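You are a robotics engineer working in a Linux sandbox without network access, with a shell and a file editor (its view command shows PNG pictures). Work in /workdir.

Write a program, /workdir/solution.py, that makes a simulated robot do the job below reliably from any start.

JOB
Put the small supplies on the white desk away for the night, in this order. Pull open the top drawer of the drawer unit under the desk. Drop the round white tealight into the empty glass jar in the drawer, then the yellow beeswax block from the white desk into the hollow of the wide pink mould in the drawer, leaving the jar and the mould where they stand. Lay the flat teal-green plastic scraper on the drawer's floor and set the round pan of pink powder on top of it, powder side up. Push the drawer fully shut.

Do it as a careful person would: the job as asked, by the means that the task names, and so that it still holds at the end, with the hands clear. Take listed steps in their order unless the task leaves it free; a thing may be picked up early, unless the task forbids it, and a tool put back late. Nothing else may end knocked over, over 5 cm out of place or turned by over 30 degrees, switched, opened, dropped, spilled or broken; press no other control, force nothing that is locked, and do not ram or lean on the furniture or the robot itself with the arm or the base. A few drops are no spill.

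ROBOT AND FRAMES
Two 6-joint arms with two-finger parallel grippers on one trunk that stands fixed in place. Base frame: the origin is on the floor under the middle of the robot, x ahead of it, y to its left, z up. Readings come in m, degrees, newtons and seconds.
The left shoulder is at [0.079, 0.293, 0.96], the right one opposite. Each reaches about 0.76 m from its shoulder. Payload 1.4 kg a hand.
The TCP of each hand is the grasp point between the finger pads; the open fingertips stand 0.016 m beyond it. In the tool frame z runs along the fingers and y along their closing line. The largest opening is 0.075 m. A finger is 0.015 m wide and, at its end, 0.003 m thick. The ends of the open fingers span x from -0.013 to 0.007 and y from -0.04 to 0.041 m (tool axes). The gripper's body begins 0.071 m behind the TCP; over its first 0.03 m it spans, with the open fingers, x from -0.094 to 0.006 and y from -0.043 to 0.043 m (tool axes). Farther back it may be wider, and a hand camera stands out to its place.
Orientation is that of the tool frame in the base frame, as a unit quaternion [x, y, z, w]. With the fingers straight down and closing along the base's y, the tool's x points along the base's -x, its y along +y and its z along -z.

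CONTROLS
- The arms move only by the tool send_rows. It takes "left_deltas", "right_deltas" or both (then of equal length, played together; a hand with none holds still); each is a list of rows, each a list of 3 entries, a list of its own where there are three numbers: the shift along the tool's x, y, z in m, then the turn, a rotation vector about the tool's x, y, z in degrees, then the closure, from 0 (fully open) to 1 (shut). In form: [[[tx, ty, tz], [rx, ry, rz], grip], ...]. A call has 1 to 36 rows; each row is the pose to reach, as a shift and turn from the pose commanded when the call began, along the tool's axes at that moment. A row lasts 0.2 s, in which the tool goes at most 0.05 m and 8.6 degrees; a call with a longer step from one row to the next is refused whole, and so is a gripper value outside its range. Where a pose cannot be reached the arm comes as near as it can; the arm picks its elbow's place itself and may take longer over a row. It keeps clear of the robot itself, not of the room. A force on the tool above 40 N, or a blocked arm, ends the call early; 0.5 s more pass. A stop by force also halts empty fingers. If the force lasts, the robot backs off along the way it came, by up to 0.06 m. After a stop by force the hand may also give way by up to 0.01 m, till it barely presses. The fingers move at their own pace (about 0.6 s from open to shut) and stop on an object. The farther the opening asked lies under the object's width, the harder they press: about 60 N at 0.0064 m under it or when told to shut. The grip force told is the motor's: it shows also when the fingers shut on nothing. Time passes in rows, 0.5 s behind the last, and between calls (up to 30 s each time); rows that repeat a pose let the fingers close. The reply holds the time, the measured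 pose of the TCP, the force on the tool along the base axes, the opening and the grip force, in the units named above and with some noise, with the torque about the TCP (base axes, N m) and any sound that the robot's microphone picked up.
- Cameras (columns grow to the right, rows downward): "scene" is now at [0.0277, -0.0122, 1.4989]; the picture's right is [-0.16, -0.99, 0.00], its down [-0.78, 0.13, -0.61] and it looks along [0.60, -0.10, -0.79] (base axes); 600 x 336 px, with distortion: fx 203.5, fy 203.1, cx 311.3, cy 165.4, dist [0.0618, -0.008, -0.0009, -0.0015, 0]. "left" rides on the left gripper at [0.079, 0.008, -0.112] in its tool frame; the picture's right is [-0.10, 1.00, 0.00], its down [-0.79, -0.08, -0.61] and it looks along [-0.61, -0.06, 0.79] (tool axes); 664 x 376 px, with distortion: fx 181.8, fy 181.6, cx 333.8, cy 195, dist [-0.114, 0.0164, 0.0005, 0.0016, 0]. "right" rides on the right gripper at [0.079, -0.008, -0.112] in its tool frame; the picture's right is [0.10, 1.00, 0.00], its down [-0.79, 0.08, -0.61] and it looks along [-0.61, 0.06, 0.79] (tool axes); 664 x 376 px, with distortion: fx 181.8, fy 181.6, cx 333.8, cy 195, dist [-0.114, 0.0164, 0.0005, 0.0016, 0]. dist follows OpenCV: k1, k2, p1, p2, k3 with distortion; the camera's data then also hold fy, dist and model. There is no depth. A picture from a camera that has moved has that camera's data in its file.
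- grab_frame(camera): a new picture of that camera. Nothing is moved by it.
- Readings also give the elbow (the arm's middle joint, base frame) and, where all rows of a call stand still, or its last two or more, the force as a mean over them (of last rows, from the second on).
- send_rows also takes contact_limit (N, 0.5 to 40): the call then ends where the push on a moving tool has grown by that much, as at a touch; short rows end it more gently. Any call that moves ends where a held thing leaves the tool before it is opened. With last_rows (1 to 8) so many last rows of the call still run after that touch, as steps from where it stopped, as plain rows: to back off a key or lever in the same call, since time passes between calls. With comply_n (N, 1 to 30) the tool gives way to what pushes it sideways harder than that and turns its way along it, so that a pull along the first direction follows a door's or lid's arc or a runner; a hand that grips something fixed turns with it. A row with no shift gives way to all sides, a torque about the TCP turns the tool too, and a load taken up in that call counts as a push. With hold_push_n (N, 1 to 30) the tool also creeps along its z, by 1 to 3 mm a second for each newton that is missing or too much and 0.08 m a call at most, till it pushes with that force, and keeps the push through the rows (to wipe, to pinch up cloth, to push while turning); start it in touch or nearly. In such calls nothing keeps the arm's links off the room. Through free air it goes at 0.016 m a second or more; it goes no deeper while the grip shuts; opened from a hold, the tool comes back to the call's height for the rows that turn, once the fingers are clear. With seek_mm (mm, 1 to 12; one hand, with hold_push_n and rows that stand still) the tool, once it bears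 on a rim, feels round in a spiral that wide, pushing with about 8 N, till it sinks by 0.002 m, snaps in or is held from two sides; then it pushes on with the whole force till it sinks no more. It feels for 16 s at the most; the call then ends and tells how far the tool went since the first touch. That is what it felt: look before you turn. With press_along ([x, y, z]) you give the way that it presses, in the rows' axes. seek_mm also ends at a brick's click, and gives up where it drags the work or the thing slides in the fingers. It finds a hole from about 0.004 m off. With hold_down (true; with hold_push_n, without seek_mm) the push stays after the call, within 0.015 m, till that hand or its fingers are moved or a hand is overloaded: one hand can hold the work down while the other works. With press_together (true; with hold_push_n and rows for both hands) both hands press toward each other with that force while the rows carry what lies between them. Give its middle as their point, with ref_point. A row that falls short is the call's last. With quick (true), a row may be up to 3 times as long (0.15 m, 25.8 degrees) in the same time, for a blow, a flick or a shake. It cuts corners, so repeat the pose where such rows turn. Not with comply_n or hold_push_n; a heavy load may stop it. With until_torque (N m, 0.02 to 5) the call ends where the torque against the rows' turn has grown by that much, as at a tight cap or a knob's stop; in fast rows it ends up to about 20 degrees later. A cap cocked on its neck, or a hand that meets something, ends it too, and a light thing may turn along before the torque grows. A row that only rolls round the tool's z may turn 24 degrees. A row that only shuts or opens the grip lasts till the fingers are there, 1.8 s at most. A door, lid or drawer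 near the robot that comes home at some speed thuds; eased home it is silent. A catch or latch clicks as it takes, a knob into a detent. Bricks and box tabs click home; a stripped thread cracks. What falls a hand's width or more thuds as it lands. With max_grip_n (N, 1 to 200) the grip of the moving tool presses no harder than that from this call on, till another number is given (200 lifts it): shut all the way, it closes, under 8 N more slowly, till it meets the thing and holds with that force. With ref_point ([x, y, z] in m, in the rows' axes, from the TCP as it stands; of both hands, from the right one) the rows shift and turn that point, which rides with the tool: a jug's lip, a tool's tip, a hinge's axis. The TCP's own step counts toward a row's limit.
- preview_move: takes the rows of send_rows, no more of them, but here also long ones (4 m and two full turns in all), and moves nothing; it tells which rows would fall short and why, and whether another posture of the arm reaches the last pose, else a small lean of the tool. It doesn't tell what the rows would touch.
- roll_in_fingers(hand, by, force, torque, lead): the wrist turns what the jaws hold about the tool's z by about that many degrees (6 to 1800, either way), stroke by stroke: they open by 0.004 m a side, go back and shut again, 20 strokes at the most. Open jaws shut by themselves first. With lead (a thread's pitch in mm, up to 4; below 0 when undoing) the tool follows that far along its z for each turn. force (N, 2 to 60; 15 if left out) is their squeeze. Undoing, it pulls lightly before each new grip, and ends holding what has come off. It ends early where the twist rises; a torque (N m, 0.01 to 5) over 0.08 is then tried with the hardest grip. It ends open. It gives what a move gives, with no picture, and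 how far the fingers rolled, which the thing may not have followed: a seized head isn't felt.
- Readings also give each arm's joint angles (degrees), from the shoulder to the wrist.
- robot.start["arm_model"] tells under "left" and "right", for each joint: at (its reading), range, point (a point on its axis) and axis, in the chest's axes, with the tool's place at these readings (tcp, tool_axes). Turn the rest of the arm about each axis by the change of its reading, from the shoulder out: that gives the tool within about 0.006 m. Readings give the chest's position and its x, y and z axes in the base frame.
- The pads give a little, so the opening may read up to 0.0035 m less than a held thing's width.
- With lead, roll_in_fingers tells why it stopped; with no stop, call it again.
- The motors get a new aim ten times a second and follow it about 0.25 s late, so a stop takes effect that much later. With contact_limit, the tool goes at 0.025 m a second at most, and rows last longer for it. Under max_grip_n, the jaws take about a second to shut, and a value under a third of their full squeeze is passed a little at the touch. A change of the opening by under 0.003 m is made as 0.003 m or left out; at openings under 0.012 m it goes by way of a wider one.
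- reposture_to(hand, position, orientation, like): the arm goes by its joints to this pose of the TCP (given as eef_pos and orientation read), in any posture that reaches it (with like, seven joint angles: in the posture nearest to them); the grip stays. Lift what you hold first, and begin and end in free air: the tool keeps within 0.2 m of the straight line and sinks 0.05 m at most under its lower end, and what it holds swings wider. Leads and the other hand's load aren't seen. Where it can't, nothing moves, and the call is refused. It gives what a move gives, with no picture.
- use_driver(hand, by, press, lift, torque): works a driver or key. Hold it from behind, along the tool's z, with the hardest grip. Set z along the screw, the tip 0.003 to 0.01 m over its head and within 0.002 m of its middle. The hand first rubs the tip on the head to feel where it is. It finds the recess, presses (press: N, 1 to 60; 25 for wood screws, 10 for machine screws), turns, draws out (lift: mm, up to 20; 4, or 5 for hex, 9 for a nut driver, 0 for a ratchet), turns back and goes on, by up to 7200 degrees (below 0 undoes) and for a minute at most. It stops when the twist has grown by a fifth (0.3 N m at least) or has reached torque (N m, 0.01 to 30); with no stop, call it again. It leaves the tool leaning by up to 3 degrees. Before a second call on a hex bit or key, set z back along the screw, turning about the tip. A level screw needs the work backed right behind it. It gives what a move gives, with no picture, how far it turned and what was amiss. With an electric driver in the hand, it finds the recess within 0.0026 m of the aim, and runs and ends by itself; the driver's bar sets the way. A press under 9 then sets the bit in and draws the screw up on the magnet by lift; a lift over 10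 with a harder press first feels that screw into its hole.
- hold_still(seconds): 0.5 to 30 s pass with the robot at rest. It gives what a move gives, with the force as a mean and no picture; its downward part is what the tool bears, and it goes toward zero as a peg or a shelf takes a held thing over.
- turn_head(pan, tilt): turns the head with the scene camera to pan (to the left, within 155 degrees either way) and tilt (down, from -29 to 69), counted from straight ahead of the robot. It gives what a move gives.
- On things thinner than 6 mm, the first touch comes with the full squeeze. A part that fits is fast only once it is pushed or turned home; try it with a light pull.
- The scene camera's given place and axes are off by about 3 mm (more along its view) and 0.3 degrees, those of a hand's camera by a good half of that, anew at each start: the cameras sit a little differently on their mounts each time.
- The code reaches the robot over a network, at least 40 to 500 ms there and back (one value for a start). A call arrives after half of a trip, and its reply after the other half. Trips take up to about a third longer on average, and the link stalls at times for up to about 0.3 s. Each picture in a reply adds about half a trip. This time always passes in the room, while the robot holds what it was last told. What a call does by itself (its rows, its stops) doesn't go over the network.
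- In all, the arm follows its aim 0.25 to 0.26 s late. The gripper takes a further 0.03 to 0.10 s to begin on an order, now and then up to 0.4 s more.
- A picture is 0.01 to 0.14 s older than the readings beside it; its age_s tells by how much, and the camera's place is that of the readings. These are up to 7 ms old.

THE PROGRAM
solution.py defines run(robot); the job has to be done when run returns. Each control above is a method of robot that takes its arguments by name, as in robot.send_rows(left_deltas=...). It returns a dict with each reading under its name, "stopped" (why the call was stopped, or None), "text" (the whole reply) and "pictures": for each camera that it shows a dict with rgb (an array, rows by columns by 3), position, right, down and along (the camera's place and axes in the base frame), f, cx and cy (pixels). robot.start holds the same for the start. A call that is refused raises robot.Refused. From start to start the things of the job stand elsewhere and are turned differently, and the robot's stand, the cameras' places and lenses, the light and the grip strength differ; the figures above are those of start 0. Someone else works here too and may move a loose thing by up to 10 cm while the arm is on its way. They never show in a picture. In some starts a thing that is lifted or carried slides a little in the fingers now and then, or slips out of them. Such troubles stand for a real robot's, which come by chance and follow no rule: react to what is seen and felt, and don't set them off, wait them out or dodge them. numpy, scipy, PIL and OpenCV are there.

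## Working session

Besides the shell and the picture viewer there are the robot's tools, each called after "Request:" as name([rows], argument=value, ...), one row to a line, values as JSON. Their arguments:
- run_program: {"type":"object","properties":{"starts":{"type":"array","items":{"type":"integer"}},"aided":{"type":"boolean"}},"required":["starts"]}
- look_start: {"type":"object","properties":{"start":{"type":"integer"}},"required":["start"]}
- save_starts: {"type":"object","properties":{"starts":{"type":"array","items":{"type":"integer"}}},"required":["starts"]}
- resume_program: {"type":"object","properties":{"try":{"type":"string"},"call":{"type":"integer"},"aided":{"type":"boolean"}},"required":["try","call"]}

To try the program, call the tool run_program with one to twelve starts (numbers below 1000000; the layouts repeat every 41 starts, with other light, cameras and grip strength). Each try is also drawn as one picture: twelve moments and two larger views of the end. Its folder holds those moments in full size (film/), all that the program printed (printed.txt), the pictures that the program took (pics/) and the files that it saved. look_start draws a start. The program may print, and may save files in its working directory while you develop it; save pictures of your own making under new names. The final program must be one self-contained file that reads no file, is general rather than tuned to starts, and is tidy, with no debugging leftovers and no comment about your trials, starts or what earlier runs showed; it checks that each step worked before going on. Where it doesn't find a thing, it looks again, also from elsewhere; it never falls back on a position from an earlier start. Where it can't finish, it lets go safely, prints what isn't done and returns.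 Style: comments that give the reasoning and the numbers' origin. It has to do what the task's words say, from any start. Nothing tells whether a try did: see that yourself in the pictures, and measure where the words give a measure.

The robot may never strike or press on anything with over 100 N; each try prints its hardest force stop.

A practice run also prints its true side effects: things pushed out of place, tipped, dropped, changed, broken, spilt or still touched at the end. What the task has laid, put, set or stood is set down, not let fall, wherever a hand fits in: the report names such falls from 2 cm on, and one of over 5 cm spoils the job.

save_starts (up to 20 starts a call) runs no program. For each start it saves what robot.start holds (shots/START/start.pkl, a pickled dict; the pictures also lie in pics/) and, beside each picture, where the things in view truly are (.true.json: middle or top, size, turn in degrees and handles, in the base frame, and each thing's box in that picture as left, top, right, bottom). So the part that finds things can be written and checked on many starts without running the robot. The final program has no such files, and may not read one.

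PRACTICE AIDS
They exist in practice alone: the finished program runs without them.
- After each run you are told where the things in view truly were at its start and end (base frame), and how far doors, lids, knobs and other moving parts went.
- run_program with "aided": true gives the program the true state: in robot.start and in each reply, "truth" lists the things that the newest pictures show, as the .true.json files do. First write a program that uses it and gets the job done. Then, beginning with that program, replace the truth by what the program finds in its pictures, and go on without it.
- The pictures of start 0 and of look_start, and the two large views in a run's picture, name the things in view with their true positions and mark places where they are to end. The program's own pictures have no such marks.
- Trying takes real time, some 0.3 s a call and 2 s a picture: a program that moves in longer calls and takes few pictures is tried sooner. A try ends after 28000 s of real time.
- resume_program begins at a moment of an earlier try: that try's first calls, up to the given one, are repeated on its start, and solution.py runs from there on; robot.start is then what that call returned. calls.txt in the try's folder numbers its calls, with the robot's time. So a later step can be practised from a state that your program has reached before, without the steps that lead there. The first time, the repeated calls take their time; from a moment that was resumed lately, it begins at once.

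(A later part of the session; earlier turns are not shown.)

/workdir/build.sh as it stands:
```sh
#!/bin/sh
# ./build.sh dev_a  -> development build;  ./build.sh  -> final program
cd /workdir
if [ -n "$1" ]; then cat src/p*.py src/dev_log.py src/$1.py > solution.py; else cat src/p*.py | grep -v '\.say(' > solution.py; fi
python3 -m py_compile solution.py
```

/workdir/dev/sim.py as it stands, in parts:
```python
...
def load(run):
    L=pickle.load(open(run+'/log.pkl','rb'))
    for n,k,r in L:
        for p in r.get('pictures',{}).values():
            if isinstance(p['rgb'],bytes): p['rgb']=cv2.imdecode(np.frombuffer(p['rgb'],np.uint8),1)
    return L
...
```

```bash
cd /workdir && sed -n '203,246p' src/p8_job.py; grep -n -E "^  #(2[23][0-9]|24[0-9]) " runs/039_start366846/trace.txt | cut -c1-130 | tail -16; python3 - <<'E'
import pickle
L=pickle.load(open('/workdir/runs/039_start366846/log.pkl','rb'))
print(set(l.split(':')[0] for n,k,r in L for l in r['text'].split('\n')))
E
```

```text
    def haul(self, arm, rot, stop, to_end):
        """Take the drawer to the opening `stop`. Its friction holds the soft arm back by up to 25 mm,
        so toward its end the command is edged on until the hand goes no farther, twice in a row or
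        against 20 N (the runners take about 8), or the catch clicks, 1 mm from shut."""
        world = self.world
        first, way, width = arm.pose()[0], np.sign(stop - world.opening) * world.axes[:, 0], arm.width
        barred, stalls, arm.clicked = len(arm.barred), 0, False
        last = first + (abs(stop - world.opening) - 0.015 * to_end) * way
        # Coming off the catch may trip the force limit of a stretched arm; then the pull goes on.
        halted = not arm.move(last, rot, 0.08, free=False)
        if halted and world.opening == 0 and 0.005 < (arm.pose()[0] - first) @ way < 0.04:
            arm.move(last, rot, 0.08, free=False)
        for _ in range(14 if to_end else 0):
            if stalls == 2 or arm.width < width - 0.004:        # or the bar has slipped out
                break
            before, clicked = arm.pos, stop == 0 and arm.clicked
            went_on = arm.nudge((0.003 if clicked else 0.008) * way) and (arm.pos - before) @ way > 0.003
            stalls = 2 if clicked else 0 if went_on else 2 if -arm.force @ way > 20 else stalls + 1
        # In a pull the readings run some 8 mm ahead of the hand.
        reached = world.opening + (arm.pose()[0] - first) @ world.axes[:, 0] - 0.008 * (stop > world.opening)
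        at_end = stalls == 2 and abs(reached - stop) < 0.035 and (len(arm.barred) == barred or stop == 0 and arm.clicked)
        world.slide_to(stop if at_end else np.clip(reached, 0.013, TRAVEL - 0.013))
        self.robot.say("opening", world.opening, reached, stalls, arm.width)
        arm.move(arm.pose()[0] - 0.003 * way, rot, free=False)      # ease off before letting go

    def open_drawer(self):
        for arm in self.arms:
            arm.anchor()
        self.find_desk()
        for arm in self.arms:           # a first picture tells how far each hand is off its readings
            self.hand_view(arm)
        self.slide_drawer(TRAVEL)
        self.look(target=self.world.point(0.2, 0.0, FLOOR_Z))
        # The robot's stand and the desk hide part of the drawer from the head.
        for place in TOUR[FLOOR_Z][:2]:
            self.look_from(self.world.point(*place, FLOOR_Z), (0.3, 0.26, 0.36, 0.45))
        for name in VESSELS:
            self.locate(name)

    def shut_drawer(self):
        self.slide_drawer(0.0)
        self.park()

    # ---- moving things
295:  #233 426.1 l n=3 [0.0677, 0.5312, 1.029] F[-0.5, 1.0, 0.6] w=0.0 g=9.6  
296:  #234 434.1 l n=35 [0.3676, 0.0271, 0.6198] F[0.5, -0.5, -1.2] w=0.0 g=10.1  
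297:  #235 hold_still {'seconds': 0.5} 
298:  #236 grab_frame {'camera': 'left'} 
299:  #237 438.0 l n=8 [0.391, 0.0393, 0.6109] F[-1.0, -0.7, 2.2] w=0.0 g=10.3  
300:  #238 440.2 l n=8 [0.4149, 0.0462, 0.6035] F[-1.6, -1.8, 1.5] w=0.0 g=10.1  
302:  #239 444.1 l n=16 [0.528, 0.1582, 0.6044] F[-6.4, -0.3, 4.5] w=0.0 g=9.1  
303:  #240 446.0 l n=6 [0.5381, 0.17, 0.6048] F[-3.1, 0.8, 3.6] w=0.0 g=10.0  ['heard: click']
305:  #241 447.8 l n=6 [0.5428, 0.1704, 0.6065] F[-1.7, 0.2, 2.1] w=0.0 g=9.5  
307:  #242 449.1 l n=3 [0.5395, 0.17, 0.6056] F[0.1, 0.2, -0.5] w=0.0 g=10.0  
308:  #243 450.4 l n=3 [0.5394, 0.1698, 0.6057] F[0.9, 0.2, -1.0] w=0.0 g=9.8  
309:  #244 452.4 l n=7 [0.4917, 0.149, 0.6231] F[2.5, -1.3, -7.6] w=0.0 g=10.2  
310:  #245 hold_still {'seconds': 0.5} 
311:  #246 grab_frame {'camera': 'left'} 
313:  #247 462.8 l n=36 [0.5479, 0.6452, 1.2191] F[4.5, 3.7, 1.3] w=0.0 g=9.7  
314:  #248 468.2 l n=24 [0.0679, 0.5305, 1.0253] F[0.7, 2.5, 2.7] w=0.0 g=10.3  
{"left joints allow a turn about the tool's z of", 'left_grip_force', 'left_elbow', 'right_moment', 'taken', 'right_elbow', 'right_width', 'time_s', 'right_joint angles', 'left_eef_pos', 'chest position', 'left_orientation', 'left_moment', 'heard', 'head pan, tilt', 'right_orientation', 'chest axes', 'right_mean force', 'right_force', 'left_width', "right joints allow a turn about the tool's z of", 'right_eef_pos', 'left_mean force', 'left_force', 'right_grip_force', 'left_joint angles'}
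```

```bash
cd /workdir && cat > solution.py <<'E'
def run(robot):
    s = robot.start
    print(s.get("stopped"), [l for l in s["text"].split("\n") if "force" in l or "eef" in l or "stop" in l])
E
for s in 359110 366846; do echo $s; awk '{d=$2-p; p=$2; if ($4=="send_rows") printf "%s:%.1f ", $1,d; else if ($4=="grab_frame") printf "%sG | ",$1}' runs/038_start$s/calls.txt; echo; done
```

```text
359110
3:3.8 4:4.6 6G | 8G | 10G | 12G | 14G | 15:1.9 16:8.0 18G | 19:2.1 20:2.6 21:3.2 22:1.4 24:3.4 25:1.2 26:1.3 27:2.4 28:7.8 29:1.6 30:6.8 32G | 33:1.8 34:0.9 35:2.0 36:3.2 37:7.8 38:1.6 39:1.8 40:1.8 41:1.8 42:1.8 43:1.7 44:1.9 45:1.8 46:2.4 47:4.2 49G | 50:2.5 51:5.8 53G | 54:2.3 55:2.1 57G | 58:2.9 59:5.2 60:5.0 62G | 63:2.8 64:2.6 66G | 67:2.5 69G | 70:3.2 71:1.2 72:4.0 73:2.0 74:10.6 75:4.5 77G | 78:2.2 80G | 81:1.5 82:1.4 83:1.2 84:1.0 85:1.4 86:2.0 87:1.8 89G | 90:2.6 91:4.8 93G | 94:1.7 96G | 97:2.5 98:1.0 99:1.0 100:1.2 101:4.4 102:1.9 103:6.9 105G | 106:1.6 108G | 109:1.4 110:1.4 111:1.2 112:1.0 113:1.0 114:0.9 115:1.4 116:2.0 117:1.6 119G | 120:1.9 121:8.1 122:2.8 124G | 125:2.4 127G | 128:2.3 129:1.0 130:1.0 131:1.2 132:1.0 133:1.0 134:0.9 135:1.1 136:0.9 137:0.8 138:3.4 139:2.0 140:7.9 142G | 143:3.3 144:1.4 145:1.2 146:1.0 147:1.0 148:1.0 149:0.8 150:1.3 151:2.7 152:1.4 154G | 155:2.6 156:4.7 158G | 159:2.4 161G | 162:1.6 163:1.2 164:1.0 165:1.0 166:1.0 167:0.7 168:3.4 169:2.0 170:18.7 172G | 173:3.9 175G | 176:2.6 178G | 179:3.6 180:1.4 181:1.0 182:0.9 183:1.0 184:1.0 185:1.0 186:1.0 187:1.2 188:1.4 189:2.2 190:1.4 192G | 193:8.5 194:3.7 195:4.4 197G | 198:2.9 199:0.9 200:2.7 201:6.5 202:1.3 203:1.1 204:2.4 205:6.4 206:4.7 207:8.0 209G | 210:2.2 211:1.0 212:1.0 213:1.0 214:2.0 215:3.6 216:1.8 217:1.8 218:1.8 219:1.1 220:1.2 221:2.0 223G | 224:8.3 
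366846
3:3.9 4:4.4 6G | 8G | 10G | 13G | 15G | 16:2.0 17:8.0 18:0.9 20G | 21:2.6 22:2.7 23:3.0 24:1.5 26:3.4 27:1.4 28:1.5 29:2.7 30:7.8 31:1.9 32:6.9 34G | 35:2.3 36:2.2 37:3.1 38:7.9 39:1.6 40:1.9 41:1.9 42:1.8 43:1.9 44:1.9 45:1.5 46:1.6 47:2.5 48:4.3 50G | 51:2.6 52:5.9 54G | 55:1.7 56:2.0 58G | 59:2.8 60:5.0 61:5.5 63G | 64:1.7 66G | 67:2.3 68:1.0 69:1.3 70:1.1 71:4.0 72:2.1 73:6.7 75G | 76:1.7 78G | 79:1.7 80:1.4 81:1.1 82:1.3 83:1.0 84:1.2 85:1.1 86:1.0 87:1.3 88:2.1 89:2.3 91G | 92:2.6 93:4.4 95G | 96:1.9 98G | 99:1.8 100:1.3 101:4.4 102:2.1 103:9.8 105G | 106:2.9 108G | 109:1.7 111G | 112:2.7 113:1.4 114:1.1 115:1.1 116:1.2 117:1.9 118:2.1 119:1.5 121G | 122:3.2 123:3.9 125G | 126:2.0 128G | 129:3.0 130:1.0 131:1.1 132:1.1 133:1.1 134:1.3 135:1.1 136:1.0 137:1.1 138:1.0 139:1.1 140:0.9 141:3.6 142:2.1 143:3.5 145G | 146:1.8 147:1.4 148:1.1 149:1.3 150:1.0 151:1.2 152:1.0 153:1.1 154:0.9 155:1.4 156:2.1 157:1.5 159G | 160:1.9 161:2.6 163G | 164:1.8 166G | 167:1.9 168:1.2 169:1.1 170:1.0 171:1.1 172:0.9 173:3.4 174:2.1 175:7.8 177G | 178:3.1 179:1.5 180:1.3 181:1.1 182:1.0 183:1.1 184:1.0 185:1.1 186:1.1 187:1.0 188:1.1 189:1.3 190:0.8 191:1.5 192:2.5 193:2.3 195G | 196:2.5 197:4.5 200G | 201:1.7 203G | 204:1.7 205:1.1 206:1.0 207:1.3 208:1.1 209:1.0 210:1.1 211:0.8 212:3.5 213:2.1 214:8.7 216G | 217:3.6 219G | 220:2.6 222G | 223:3.4 224:1.5 225:1.1 226:1.2 227:1.9 228:2.3 229:1.5 231G | 232:7.6 233:3.6 234:4.3 236G | 237:3.0 238:1.0 239:1.1 240:2.9 241:6.6 242:1.4 243:1.2 244:2.3 245:6.5 246:4.8 247:8.2 249G | 250:2.6 251:2.3 252:4.1 253:1.9 254:1.9 255:1.8 256:1.3 257:1.3 258:2.0 260G | 261:8.7 262:0.8 
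```

Request:
resume_program(try="038_start359110", call=47)

```text
start 359110: the program ran to its end; ended at 103 s after 0 calls; force stops 1, the hardest at 40 N; side effects: none; picture: runs/040_start359110/film.png
truly, at the start (base frame, m): top drawer unit drawer middle [0.84, 0.232, 0.554], slid to 0.0 (shut 0.0, open 0.535); tealight middle [0.513, 0.227, 0.758], turned 143.0 degrees; yellow beeswax block middle [0.561, 0.188, 0.758], turned 58.0 degrees; green plastic wax scraper middle [0.586, 0.279, 0.753], turned 136.0 degrees; pan of pink mica middle [0.542, 0.394, 0.756], turned 109.0 degrees
truly, at the end (base frame, m): top drawer unit drawer middle [0.462, -0.146, 0.554], slid to 0.5349 (shut 0.0, open 0.535); tealight middle [0.513, 0.227, 0.758], turned 143.0 degrees; spare candle jar middle [0.471, -0.175, 0.571], turned -155.0 degrees; yellow beeswax block middle [0.561, 0.188, 0.758], turned 58.0 degrees; flat pink lotus mould middle [0.58, -0.034, 0.555], turned -101.0 degrees; green plastic wax scraper middle [0.586, 0.279, 0.753], turned 136.0 degrees; top drawer unit drawer inside top [0.508, -0.1, 0.537], turned -45.0 degrees; pan of pink mica middle [0.542, 0.394, 0.756], turned 109.0 degrees
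truly, parts that move: top drawer unit drawer slides from 0 (shut) to 535 (open) mm: 0 at the start, 0 to 535 on the way, 534.9 at the end; middle drawer unit drawer slides from 0 (shut) to 535 (open) mm: 0 at the start, 0 to 0 on the way, 0 at the end
None ['left_eef_pos: [0.0696, 0.5269, 1.027]', 'left_force: [0.5, 0.6, -1.2]', 'left_grip_force: 0.0', 'right_eef_pos: [0.0692, -0.5316, 1.0259]', 'right_force: [-0.2, -4.8, 3.0]', 'right_grip_force: 0.1', 'stops so far: 1, the hardest at 40 N']
```

Request:
resume_program(try="038_start359110", call=43)

```text
start 359110: the program ran to its end; ended at 92 s after 0 calls; force stops 1, the hardest at 40 N; side effects: drawers drawer3 is still touched; picture: runs/041_start359110/film.png
truly, at the start (base frame, m): top drawer unit drawer middle [0.84, 0.232, 0.554], slid to 0.0 (shut 0.0, open 0.535); tealight middle [0.513, 0.227, 0.758], turned 143.0 degrees; yellow beeswax block middle [0.561, 0.188, 0.758], turned 58.0 degrees; green plastic wax scraper middle [0.586, 0.279, 0.753], turned 136.0 degrees; pan of pink mica middle [0.542, 0.394, 0.756], turned 109.0 degrees
truly, at the end (base frame, m): top drawer unit drawer middle [0.462, -0.146, 0.554], slid to 0.535 (shut 0.0, open 0.535); tealight middle [0.513, 0.227, 0.758], turned 143.0 degrees; spare candle jar middle [0.471, -0.175, 0.571], turned -155.0 degrees; yellow beeswax block middle [0.561, 0.188, 0.758], turned 58.0 degrees; flat pink lotus mould middle [0.58, -0.034, 0.555], turned -101.0 degrees; green plastic wax scraper middle [0.586, 0.279, 0.753], turned 136.0 degrees; top drawer unit drawer inside top [0.508, -0.1, 0.537], turned -45.0 degrees; pan of pink mica middle [0.542, 0.394, 0.756], turned 109.0 degrees; wooden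 wick peg middle [0.283, -0.164, 0.542], turned -45.0 degrees; front wick peg jaw middle [0.29, -0.161, 0.542], turned to -0.0 degrees (shut 0.0, open 14.0); wooden wick peg middle [0.305, -0.142, 0.542], turned -42.0 degrees; middle wick peg jaw middle [0.313, -0.138, 0.542], turned to -0.0 degrees (shut 0.0, open 14.0); wooden wick peg middle [0.328, -0.119, 0.542], turned -39.0 degrees; back wick peg jaw middle [0.335, -0.115, 0.542], turned to -0.0 degrees (shut 0.0, open 14.0)
truly, parts that move: top drawer unit drawer slides from 0 (shut) to 535 (open) mm: 0 at the start, 0 to 535 on the way, 535 at the end; middle drawer unit drawer slides from 0 (shut) to 535 (open) mm: 0 at the start, 0 to 0 on the way, 0 at the end; front wick peg jaw turns from 0 (shut) to 14 (open) degrees: -0 at the start, -0 to -0 on the way, -0 at the end; middle wick peg jaw turns from 0 (shut) to 14 (open) degrees: -0 at the start, -0 to -0 on the way, -0 at the end; back wick peg jaw turns from 0 (shut) to 14 (open) degrees: -0 at the start, -0 to -0 on the way, -0 at the end
None ['left_eef_pos: [0.0696, 0.5269, 1.0268]', 'left_force: [0.6, 0.7, -1.2]', 'left_grip_force: 0.0', 'right_eef_pos: [0.2695, -0.3431, 0.5722]', 'right_force: [18.6, 18.8, -6.9]', 'right_grip_force: 34.0', 'stops so far: 1, the hardest at 40 N']
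```

Request:
resume_program(try="038_start366846", call=44)

```text
start 366846: the program ran to its end; ended at 97 s after 0 calls; force stops 1, the hardest at 40 N; side effects: drawers drawer3 is still touched; picture: runs/042_start366846/film.png
truly, at the start (base frame, m): top drawer unit drawer middle [0.84, 0.232, 0.554], slid to 0.0 (shut 0.0, open 0.535); tealight middle [0.561, 0.157, 0.758], turned -31.0 degrees; yellow beeswax block middle [0.543, 0.28, 0.758], turned -125.0 degrees; green plastic wax scraper middle [0.684, 0.182, 0.753], turned 143.0 degrees; pan of pink mica middle [0.636, 0.409, 0.756], turned -52.0 degrees
truly, at the end (base frame, m): top drawer unit drawer middle [0.462, -0.146, 0.554], slid to 0.535 (shut 0.0, open 0.535); tealight middle [0.561, 0.157, 0.758], turned -31.0 degrees; spare candle jar middle [0.588, -0.046, 0.571], turned -121.0 degrees; yellow beeswax block middle [0.543, 0.28, 0.758], turned -125.0 degrees; flat pink lotus mould middle [0.403, -0.068, 0.555], turned 55.0 degrees; green plastic wax scraper middle [0.684, 0.182, 0.753], turned 143.0 degrees; top drawer unit drawer inside top [0.508, -0.1, 0.537], turned -45.0 degrees; pan of pink mica middle [0.636, 0.409, 0.756], turned -52.0 degrees; wooden wick peg middle [0.283, -0.164, 0.542], turned -45.0 degrees; front wick peg jaw middle [0.29, -0.161, 0.542], turned to -0.0 degrees (shut 0.0, open 14.0); wooden wick peg middle [0.305, -0.142, 0.542], turned -42.0 degrees; middle wick peg jaw middle [0.313, -0.138, 0.542], turned to -0.0 degrees (shut 0.0, open 14.0); wooden wick peg middle [0.328, -0.119, 0.542], turned -39.0 degrees; back wick peg jaw middle [0.335, -0.115, 0.542], turned to -0.0 degrees (shut 0.0, open 14.0)
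truly, parts that move: top drawer unit drawer slides from 0 (shut) to 535 (open) mm: 0 at the start, 0 to 535 on the way, 535 at the end; middle drawer unit drawer slides from 0 (shut) to 535 (open) mm: 0 at the start, 0 to 0 on the way, 0 at the end; front wick peg jaw turns from 0 (shut) to 14 (open) degrees: -0 at the start, -0 to -0 on the way, -0 at the end; middle wick peg jaw turns from 0 (shut) to 14 (open) degrees: -0 at the start, -0 to -0 on the way, -0 at the end; back wick peg jaw turns from 0 (shut) to 14 (open) degrees: -0 at the start, -0 to -0 on the way, -0 at the end
None ['left_eef_pos: [0.0688, 0.5279, 1.0258]', 'left_force: [0.5, 1.7, 1.8]', 'left_grip_force: 0.1', 'right_eef_pos: [0.2686, -0.3366, 0.5722]', 'right_force: [20.0, 18.9, -3.9]', 'right_grip_force: 32.3', 'stops so far: 1, the hardest at 40 N']
```

Request:
resume_program(try="038_start359110", call=36)

```text
start 359110: the program ran to its end; ended at 74 s after 0 calls; force stops 1, the hardest at 40 N; side effects: drawers drawer3 is still touched; picture: runs/043_start359110/film.png
truly, at the start (base frame, m): top drawer unit drawer middle [0.84, 0.232, 0.554], slid to 0.0 (shut 0.0, open 0.535); tealight middle [0.513, 0.227, 0.758], turned 143.0 degrees; yellow beeswax block middle [0.561, 0.188, 0.758], turned 58.0 degrees; green plastic wax scraper middle [0.586, 0.279, 0.753], turned 136.0 degrees; pan of pink mica middle [0.542, 0.394, 0.756], turned 109.0 degrees
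truly, at the end (base frame, m): top drawer unit drawer middle [0.728, 0.12, 0.554], slid to 0.1581 (shut 0.0, open 0.535); tealight middle [0.513, 0.227, 0.758], turned 143.0 degrees; yellow beeswax block middle [0.561, 0.188, 0.758], turned 58.0 degrees; green plastic wax scraper middle [0.586, 0.279, 0.753], turned 136.0 degrees; pan of pink mica middle [0.542, 0.394, 0.756], turned 109.0 degrees; wooden wick peg middle [0.549, 0.102, 0.542], turned -45.0 degrees; front wick peg jaw middle [0.557, 0.105, 0.542], turned to -0.0 degrees (shut 0.0, open 14.0); wooden wick peg middle [0.572, 0.125, 0.542], turned -42.0 degrees; middle wick peg jaw middle [0.579, 0.128, 0.542], turned to -0.0 degrees (shut 0.0, open 14.0); wooden wick peg middle [0.594, 0.147, 0.542], turned -39.0 degrees; back wick peg jaw middle [0.602, 0.151, 0.542], turned to -0.0 degrees (shut 0.0, open 14.0); red glue tape roller middle [0.752, 0.252, 0.758], turned -45.0 degrees
truly, parts that move: top drawer unit drawer slides from 0 (shut) to 535 (open) mm: 0 at the start, 0 to 158.1 on the way, 158.1 at the end; middle drawer unit drawer slides from 0 (shut) to 535 (open) mm: 0 at the start, 0 to 0 on the way, 0 at the end; front wick peg jaw turns from 0 (shut) to 14 (open) degrees: -0 at the start, -0 to -0 on the way, -0 at the end; middle wick peg jaw turns from 0 (shut) to 14 (open) degrees: -0 at the start, -0 to -0 on the way, -0 at the end; back wick peg jaw turns from 0 (shut) to 14 (open) degrees: -0 at the start, -0 to -0 on the way, -0 at the end
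None ['left_eef_pos: [0.0697, 0.5268, 1.0263]', 'left_force: [0.7, 0.6, -1.5]', 'left_mean force: [0.48, 0.79, -0.89]', 'left_grip_force: 0.0', 'right_eef_pos: [0.5348, -0.0738, 0.5693]', 'right_force: [-0.9, -0.9, 3.5]', 'right_mean force: [-1.84, -0.73, 2.99]', 'right_grip_force: 34.8', 'stops so far: 1, the hardest at 40 N']
```

Request:
resume_program(try="038_start366846", call=27)

```text
start 366846: the program ran to its end; ended at 49 s after 0 calls; force stops 1, the hardest at 40 N; side effects: drawers drawer3 is still touched; picture: runs/044_start366846/film.png
truly, at the start (base frame, m): top drawer unit drawer middle [0.84, 0.232, 0.554], slid to 0.0 (shut 0.0, open 0.535); tealight middle [0.561, 0.157, 0.758], turned -31.0 degrees; yellow beeswax block middle [0.543, 0.28, 0.758], turned -125.0 degrees; green plastic wax scraper middle [0.684, 0.182, 0.753], turned 143.0 degrees; pan of pink mica middle [0.636, 0.409, 0.756], turned -52.0 degrees
truly, at the end (base frame, m): top drawer unit drawer middle [0.727, 0.119, 0.554], slid to 0.1595 (shut 0.0, open 0.535); tealight middle [0.561, 0.157, 0.758], turned -31.0 degrees; yellow beeswax block middle [0.543, 0.28, 0.758], turned -125.0 degrees; flat pink lotus mould middle [0.669, 0.198, 0.555], turned 55.0 degrees; green plastic wax scraper middle [0.684, 0.182, 0.753], turned 143.0 degrees; pan of pink mica middle [0.636, 0.409, 0.756], turned -52.0 degrees; front wick peg jaw middle [0.556, 0.105, 0.542], turned to -0.0 degrees (shut 0.0, open 14.0); wooden wick peg middle [0.571, 0.124, 0.542], turned -42.0 degrees; middle wick peg jaw middle [0.578, 0.127, 0.542], turned to -0.0 degrees (shut 0.0, open 14.0); wooden wick peg middle [0.593, 0.146, 0.542], turned -39.0 degrees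; back wick peg jaw middle [0.601, 0.15, 0.542], turned to -0.0 degrees (shut 0.0, open 14.0); red glue tape roller middle [0.773, 0.231, 0.758], turned -45.0 degrees
truly, parts that move: top drawer unit drawer slides from 0 (shut) to 535 (open) mm: 0 at the start, 0 to 159.5 on the way, 159.5 at the end; middle drawer unit drawer slides from 0 (shut) to 535 (open) mm: 0 at the start, 0 to 0 on the way, 0 at the end; front wick peg jaw turns from 0 (shut) to 14 (open) degrees: -0 at the start, -0 to -0 on the way, -0 at the end; middle wick peg jaw turns from 0 (shut) to 14 (open) degrees: -0 at the start, -0 to -0 on the way, -0 at the end; back wick peg jaw turns from 0 (shut) to 14 (open) degrees: -0 at the start, -0 to -0 on the way, -0 at the end
None ['left_eef_pos: [0.5308, -0.0773, 0.574]', 'left_force: [-2.4, 1.7, 2.9]', 'left_grip_force: 33.0', 'right_eef_pos: [0.066, -0.5298, 1.0278]', 'right_force: [0.9, 0.2, 0.7]', 'right_grip_force: 0.1', 'stops so far: 1, the hardest at 40 N']
```

```bash
cd /workdir && sed -n '1,36p' runs/039_start366846/trace.txt | cut -c1-150;  sed -n '18,34p' runs/039_start359110/trace.txt | cut -c1-150
```

```text
  #1 0.8 l n=0 [0.3351, 0.2112, 0.9236] F[0.4, -0.2, -0.9] w=0.0749 g=0.0  
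  #2 1.7 r n=0 [0.3697, -0.1373, 0.9237] F[0.4, 0.7, 0.3] w=0.0749 g=0.0  
  #3 5.6 l n=16 [0.0684, 0.5283, 1.027] F[1.0, 0.1, -2.0] w=0.0749 g=0.0  
  #4 10.0 r n=19 [0.0663, -0.5308, 1.0282] F[0.4, -3.0, 1.3] w=0.0749 g=0.1  
  #5 turn_head {'pan': 1.8001946417923995, 'tilt': 55.18059661266183} 
  #6 grab_frame {'camera': 'scene'} 
  #7 turn_head {'pan': 17.97298678768476, 'tilt': 48.56458133095766} 
  #8 grab_frame {'camera': 'scene'} 
  #9 turn_head {'pan': 17.97298678768476, 'tilt': 48.56458133095766} 
  #10 grab_frame {'camera': 'scene'} 
L10 head tea[-3,2] blo[0,3] scr[-2,2] pan[0,2] rol  1.0s
desk [0.6408 0.0378 0.    ] -135.4790108088529 ['tealight', 'block', 'scraper', 'pan', 'roller']
  #11 hold_still {'seconds': 0.5} 
  #12 hold_still {'seconds': 0.5} 
  #13 grab_frame {'camera': 'left'} 
  #14 hold_still {'seconds': 0.5} 
  #15 grab_frame {'camera': 'right'} 
slide left [0.6425 0.0372 0.569 ] [ 0.8317 -0.2565 -0.4924] 0.17833333333333334
  #16 22.6 l n=3 [0.0674, 0.5284, 1.0285] F[0.8, 1.0, 0.0] w=0.0419 g=0.0  
  #17 30.6 l n=36 [0.5949, 0.0461, 0.6047] F[-4.2, 2.4, 5.9] w=0.0419 g=0.0  
  #18 31.6 l n=1 [0.5917, 0.0525, 0.5933] F[-3.6, 2.5, 6.3] w=0.0419 g=0.0  
  #19 hold_still {'seconds': 0.5} 
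  #20 grab_frame {'camera': 'left'} 
  #21 35.4 l n=7 [0.622, 0.0431, 0.5875] F[-3.7, 2.4, 4.6] w=0.0419 g=0.0  
  #22 38.0 l n=10 [0.6422, 0.037, 0.5736] F[-6.8, 4.0, 5.4] w=0.0419 g=0.1  
  #23 41.1 l n=7 [0.6438, 0.0381, 0.5737] F[-3.5, 1.9, 3.6] w=0.0119 g=33.5  
held 0.0119 [-0.0011 -0.0011  0.0045] [ 0.001   0.0011 -0.0003]
  #24 44.7 l n=15 [0.5289, -0.0785, 0.574] F[1.7, 5.6, 4.6] w=0.0119 g=33.1  
opening 0.1554560655011771 0.1554560655011771 0 0.0119
  #25 46.0 l n=3 [0.5325, -0.0752, 0.5746] F[-1.1, 0.1, -0.3] w=0.0119 g=33.5  
  #26 47.5 l n=3 [0.5321, -0.0756, 0.5747] F[-0.7, 1.6, 1.1] w=0.0419 g=0.1  
  #27 50.1 l n=10 [0.4834, -0.0602, 0.5964] F[2.9, -2.9, -5.4] w=0.0419 g=0.2  
  #28 58.0 l n=35 [0.0682, 0.5292, 1.0286] F[0.9, 0.3, -2.7] w=0.0419 g=0.0  
slide right [ 0.5311 -0.0697  0.5693] [ 0.5381  0.7727 -0.3368] 0.535
  #29 59.6 r n=3 [0.0656, -0.5297, 1.0278] F[0.1, -1.1, 0.4] w=0.0419 g=0.1  
  #30 66.5 r n=31 [0.5081, -0.1143, 0.5809] F[-1.3, -1.1, 4.6] w=0.0419 g=0.1  
  #15 20.6 l n=3 [0.0652, 0.5304, 1.0269] F[0.3, 0.9, 0.2] w=0.0421 g=0.1  
  #16 28.6 l n=36 [0.595, 0.0772, 0.5858] F[-3.9, 2.7, 4.1] w=0.0421 g=0.1  
  #17 hold_still {'seconds': 0.5} 
  #18 grab_frame {'camera': 'left'} 
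  #19 31.9 l n=6 [0.6083, 0.0631, 0.572] F[-6.2, 3.4, 8.2] w=0.0421 g=0.1  
  #20 34.5 l n=10 [0.6291, 0.0553, 0.5604] F[-5.2, 2.1, 5.0] w=0.0421 g=0.0  
  #21 37.6 l n=7 [0.63, 0.0561, 0.5602] F[-6.3, 1.9, 5.8] w=0.0117 g=37.6  
held 0.0117 [-0.     -0.     -0.0015] [ 0.0004 -0.0002  0.0004]
  #22 41.2 l n=15 [0.5137, -0.0599, 0.5623] F[4.5, 1.6, -3.7] w=0.0121 g=38.9  
opening 0.15779380040285562 0.15779380040285562 0 0.0121
  #23 42.4 l n=3 [0.5167, -0.0571, 0.5621] F[1.9, -3.5, -4.1] w=0.0121 g=38.6  
  #24 43.8 l n=3 [0.5165, -0.0572, 0.5621] F[0.5, -1.1, -1.9] w=0.0417 g=0.0  
  #25 46.2 l n=9 [0.4691, -0.0418, 0.5866] F[3.2, -3.5, -6.3] w=0.0417 g=0.0  
  #26 53.8 l n=34 [0.0681, 0.5288, 1.0259] F[2.0, -1.9, -3.6] w=0.0417 g=0.0  
slide right [ 0.533  -0.0698  0.5693] [ 0.5309  0.7776 -0.3368] 0.535
  #27 55.4 r n=3 [0.068, -0.5271, 1.0273] F[0.7, -1.1, 0.7] w=0.0421 g=0.2  
  #28 62.3 r n=31 [0.506, -0.1136, 0.5856] F[-0.6, 0.2, 1.4] w=0.0421 g=0.0  
```

Request:
resume_program(try="038_start359110", call=22)

```text
start 359110: the program ran to its end; ended at 40 s after 0 calls; force stops 1, the hardest at 40 N; side effects: drawers drawer3 is still touched; picture: runs/045_start359110/film.png
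truly, at the start (base frame, m): top drawer unit drawer middle [0.84, 0.232, 0.554], slid to 0.0 (shut 0.0, open 0.535); tealight middle [0.513, 0.227, 0.758], turned 143.0 degrees; yellow beeswax block middle [0.561, 0.188, 0.758], turned 58.0 degrees; green plastic wax scraper middle [0.586, 0.279, 0.753], turned 136.0 degrees; pan of pink mica middle [0.542, 0.394, 0.756], turned 109.0 degrees
truly, at the end (base frame, m): top drawer unit drawer middle [0.83, 0.222, 0.554], slid to 0.0136 (shut 0.0, open 0.535); tealight middle [0.513, 0.227, 0.758], turned 143.0 degrees; yellow beeswax block middle [0.561, 0.188, 0.758], turned 58.0 degrees; green plastic wax scraper middle [0.586, 0.279, 0.753], turned 136.0 degrees; pan of pink mica middle [0.542, 0.394, 0.756], turned 109.0 degrees; red glue tape roller middle [0.752, 0.252, 0.758], turned -45.0 degrees; middle drawer unit drawer middle [0.838, 0.23, 0.383], slid to 0.0 (shut 0.0, open 0.535); warming plate cord middle [0.805, 0.396, 0.757]
truly, parts that move: top drawer unit drawer slides from 0 (shut) to 535 (open) mm: 0 at the start, 0 to 13.6 on the way, 13.6 at the end; middle drawer unit drawer slides from 0 (shut) to 535 (open) mm: 0 at the start, 0 to 0 on the way, 0 at the end
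stopped in row 5 (left hand): the force on the tool passed its limit at 40 N (the readings are from after the stop); the commanded pose is now the measured one ['left_eef_pos: [0.6215, 0.0461, 0.5606]', 'left_force: [-5.1, 1.8, 2.6]', 'left_grip_force: 37.7', 'right_eef_pos: [0.0683, -0.5278, 1.0273]', 'right_force: [-0.1, -0.2, -0.1]', 'right_grip_force: 0.1', 'stops so far: 1, the hardest at 40 N', 'stopped in row 5 (left hand): the force on the tool passed its limit at 40 N (the readings are from after the stop); the commanded pose is now the measured one']
```

Request:
resume_program(try="038_start366846", call=24)

```text
start 366846: the program ran to its end; ended at 43 s after 0 calls; force stops 1, the hardest at 40 N; side effects: drawers drawer3 is still touched; picture: runs/046_start366846/film.png
truly, at the start (base frame, m): top drawer unit drawer middle [0.84, 0.232, 0.554], slid to 0.0 (shut 0.0, open 0.535); tealight middle [0.561, 0.157, 0.758], turned -31.0 degrees; yellow beeswax block middle [0.543, 0.28, 0.758], turned -125.0 degrees; green plastic wax scraper middle [0.684, 0.182, 0.753], turned 143.0 degrees; pan of pink mica middle [0.636, 0.409, 0.756], turned -52.0 degrees
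truly, at the end (base frame, m): top drawer unit drawer middle [0.828, 0.22, 0.554], slid to 0.0167 (shut 0.0, open 0.535); tealight middle [0.561, 0.157, 0.758], turned -31.0 degrees; yellow beeswax block middle [0.543, 0.28, 0.758], turned -125.0 degrees; green plastic wax scraper middle [0.684, 0.182, 0.753], turned 143.0 degrees; pan of pink mica middle [0.636, 0.409, 0.756], turned -52.0 degrees; red glue tape roller middle [0.773, 0.231, 0.758], turned -45.0 degrees; middle drawer unit drawer middle [0.838, 0.23, 0.383], slid to 0.0 (shut 0.0, open 0.535); warming plate cord middle [0.805, 0.396, 0.757]
truly, parts that move: top drawer unit drawer slides from 0 (shut) to 535 (open) mm: 0 at the start, 0 to 16.7 on the way, 16.7 at the end; middle drawer unit drawer slides from 0 (shut) to 535 (open) mm: 0 at the start, 0 to 0 on the way, 0 at the end
stopped in row 5 (left hand): the force on the tool passed its limit at 40 N (the readings are from after the stop); the commanded pose is now the measured one ['left_eef_pos: [0.6324, 0.0257, 0.5736]', 'left_force: [-12.7, 5.1, 10.6]', 'left_grip_force: 33.3', 'right_eef_pos: [0.0659, -0.5299, 1.0278]', 'right_force: [0.9, 0.6, 0.4]', 'right_grip_force: 0.1', 'stops so far: 1, the hardest at 40 N', 'stopped in row 5 (left hand): the force on the tool passed its limit at 40 N (the readings are from after the stop); the commanded pose is now the measured one']
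```

```bash
cd /workdir && sed -n '/    def send/,/    def fingers/p' src/p3_arm.py | head -150
```

```text
    def send(self, commands, **limits):
        """Play commanded postures as rows, with more put between any two that are too far apart for
        one. False if the robot stopped or fell short."""
        spaced = [self.command]
        for q in commands:
            (pos0, pos1), (rot0, rot1), _ = forward(self.hand, np.stack([spaced[-1], q]))
            size = max(np.linalg.norm(pos1 - pos0) / 0.044, Rotation.from_matrix(rot0.T @ rot1).magnitude() / rad(7.6))
            spaced.extend(np.linspace(spaced[-1], q, int(size) + 2)[1:])
        for start in range(0, len(spaced) - 1, 36):
            part = np.array(spaced[start:start + 37])
            pos, rot, _ = forward(self.hand, part)
            turns = Rotation.from_matrix(rot[0].T @ rot[1:]).as_rotvec(degrees=True)
            rows = [[shift.tolist(), spin.tolist(), self.grip] for shift, spin in zip((pos[1:] - pos[0]) @ rot[0], turns)]
            self.command = part[-1]
            if not self.take(self.robot.send_rows(**{self.hand + "_deltas": rows}, **limits)):
                self.anchor()
                return False
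        return True

    def follow(self, path, speed=0.15, free=True, press=0.0):
        """Go through the postures of `path` at `speed` (m/s), easing in and out. Each joint is
        commanded ahead by its dead band; in `free` air the band is measured anew afterwards.
        The fingertips bear down with `press` (N)."""
        path = np.vstack([self.q, path])
        pos, rot, _ = forward(self.hand, path)
        spin = Rotation.from_matrix(np.swapaxes(rot[:-1], 1, 2) @ rot[1:]).magnitude()
        # Turning counts as 0.33 m a radian, which keeps a row under the robot's 8.6 degrees.
        steps = np.max([np.linalg.norm(np.diff(pos, axis=0), axis=1), 0.33 * spin,
                        0.25 * np.abs(np.diff(path, axis=0)).max(1)], axis=0)
        along = np.r_[0, np.cumsum(steps + 1e-9)]
        count = int(np.ceil(along[-1] / (0.2 * speed))) + 1
        pace = np.minimum(1, 0.4 * np.minimum(np.arange(count + 1) + 1, np.arange(count, -1, -1) + 1))
        pace = np.r_[pace[:-1], pace[-2:-1], pace[-1:]] if count > 3 else pace
        marks = np.cumsum(pace) / pace.sum() * along[-1]
        wanted = np.stack([np.interp(marks, along, joint) for joint in path.T], 1)
        lead, commands = self.command - self.q, []
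        for step, q in zip(np.diff(np.vstack([self.q, wanted]), axis=0), wanted):
            lead = np.clip(lead + 10 * step, *self.band)
            commands.append(q + lead)
        before, commands = self.q, commands + press * self.give(wanted)[0]
        done = self.send(commands)
        if done and free and self.q[2] > rad(55):
            lag = self.command - self.q
            last = path[-1] - np.array([np.interp(along[-1] - 0.015, along, joint) for joint in path.T])
            moved = (np.abs(last) > rad(0.2)) & (last * (self.q - before) > rad(0.2) * np.abs(last))
            self.band[0] += 0.5 * (moved & (last < 0)) * (np.clip(lag, -2 * DEAD_BAND, 0) - self.band[0])
            self.band[1] += 0.5 * (moved & (last > 0)) * (np.clip(lag, 0, 2 * DEAD_BAND) - self.band[1])
        return done

    def give(self, q):
        """The change of command that makes the fingertips press straight down with 1 N, and how far
        that would take them in free air."""
        pos, rot, _ = forward(self.hand, q[..., None, :] + 1e-5 * np.eye(7, 6))
        height = pos[..., 2] + TIP * rot[..., 2, 2]
        lever = (height[..., :6] - height[..., 6:]) / 1e-5
        return -lever / STIFFNESS, (lever ** 2 / STIFFNESS).sum(-1)

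    def line(self, pos, rot=None):
        """Postures along the straight way from here to a pose."""
        pos0, rot0 = self.pose()
        rot = rot0 if rot is None else rot
        spin = Rotation.from_matrix(rot0.T @ rot).as_rotvec()
        count = int(max(np.linalg.norm(pos - pos0) / 0.01, np.linalg.norm(spin) / 0.05)) + 2
        share = np.linspace(0, 1, count)[1:, None]
        return self.solve(pos0 + share * (pos - pos0), rot0 @ Rotation.from_rotvec(share * spin).as_matrix())

    def move(self, pos, rot=None, speed=0.08, free=True, press=0.0):
        """Go straight to a pose, as far as the joints allow."""
        path = self.line(pos, rot)
        return self.follow(np.clip(path, Q_LOW - rad(2), Q_HIGH + rad(2)), speed, free, press)

    def nudge(self, shift):
        """Move the command on by `shift`, slowly, wherever the arm itself has got to. False if the push
        grew by 25 N, which is more than the joints' friction can feign, or if the joints' range ends."""
        pos, rot, _ = forward(self.hand, self.command)
        rows = inverse(self.hand, pos + np.linspace(0, 1, 7)[1:, None] * shift, np.stack([rot] * 6))
        if slack(rows[-1]) < -rad(1.5):
            self.barred.append(self.q)
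            return False
        return self.send(rows, contact_limit=25)

    def settle(self, pos, within=0.0015):
        """Work off the last millimetres to a place. The shoulder sticks and then jumps, so it is left
        where it is; the other joints make up for it, at the cost of a degree of tilt at the most.
        A nearly straight arm would only wobble."""
        used = np.array([1, 0, 1, 1, 1, 0])
        for _ in range(7):
            here = self.pose()[0]
            error = np.clip(pos - here, -0.006, 0.006)
            if np.linalg.norm(error) < within or self.q[2] < rad(30):
                return
            jacobian = (self.pose(self.q + 1e-5 * np.eye(6))[0] - here).T / 1e-5 * used
            step = 0.8 * jacobian.T @ np.linalg.solve(jacobian @ jacobian.T + 0.05 ** 2 * np.eye(3), error)
            way, lead = np.sign(step) * (np.abs(step * LEVER) > 0.0003), used * (self.command - self.q)
            lead = np.where(way == 0, lead, way * np.clip(way * lead, 0.6 * DEAD_BAND, 4 * DEAD_BAND))
            if not self.send([np.clip(self.q + step + lead, Q_LOW - rad(2), Q_HIGH + rad(2))] * 2):
                return

    def bear_down(self, most):
        """Sink in steps of 7 mm, by `most` at the most, until something bears the hand. Friction hides
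        the force of so light a touch, but the readings falling behind tell of it. The joints first
        take up their dead band, and the last step is taken back, to ease the push."""
        start, change = self.pose()[0][2], self.give(self.q)[0]
        self.send([self.q + 0.8 * DEAD_BAND * np.clip(change / (0.1 * np.abs(change).max()), -1, 1)] * 2)
        for _ in range(int(most / 0.007) + 3):
            before, (change, sink) = self.pose()[0][2], self.give(self.q)
            self.send(self.command + np.linspace(0, 0.007 / sink, 3)[1:, None] * change)
            if before - self.pose()[0][2] < 0.002:
                self.send([self.command - 0.006 / sink * change])
                return
            if start - self.pose()[0][2] > most:
                return

    def fingers(self, opening, force=None):
```

```bash
cd /workdir && ./build.sh && md5sum solution.py /tmp/solution_037.py
```

```text
55bc59c871692b7b5f66bef802342dc9  solution.py
55bc59c871692b7b5f66bef802342dc9  /tmp/solution_037.py
```

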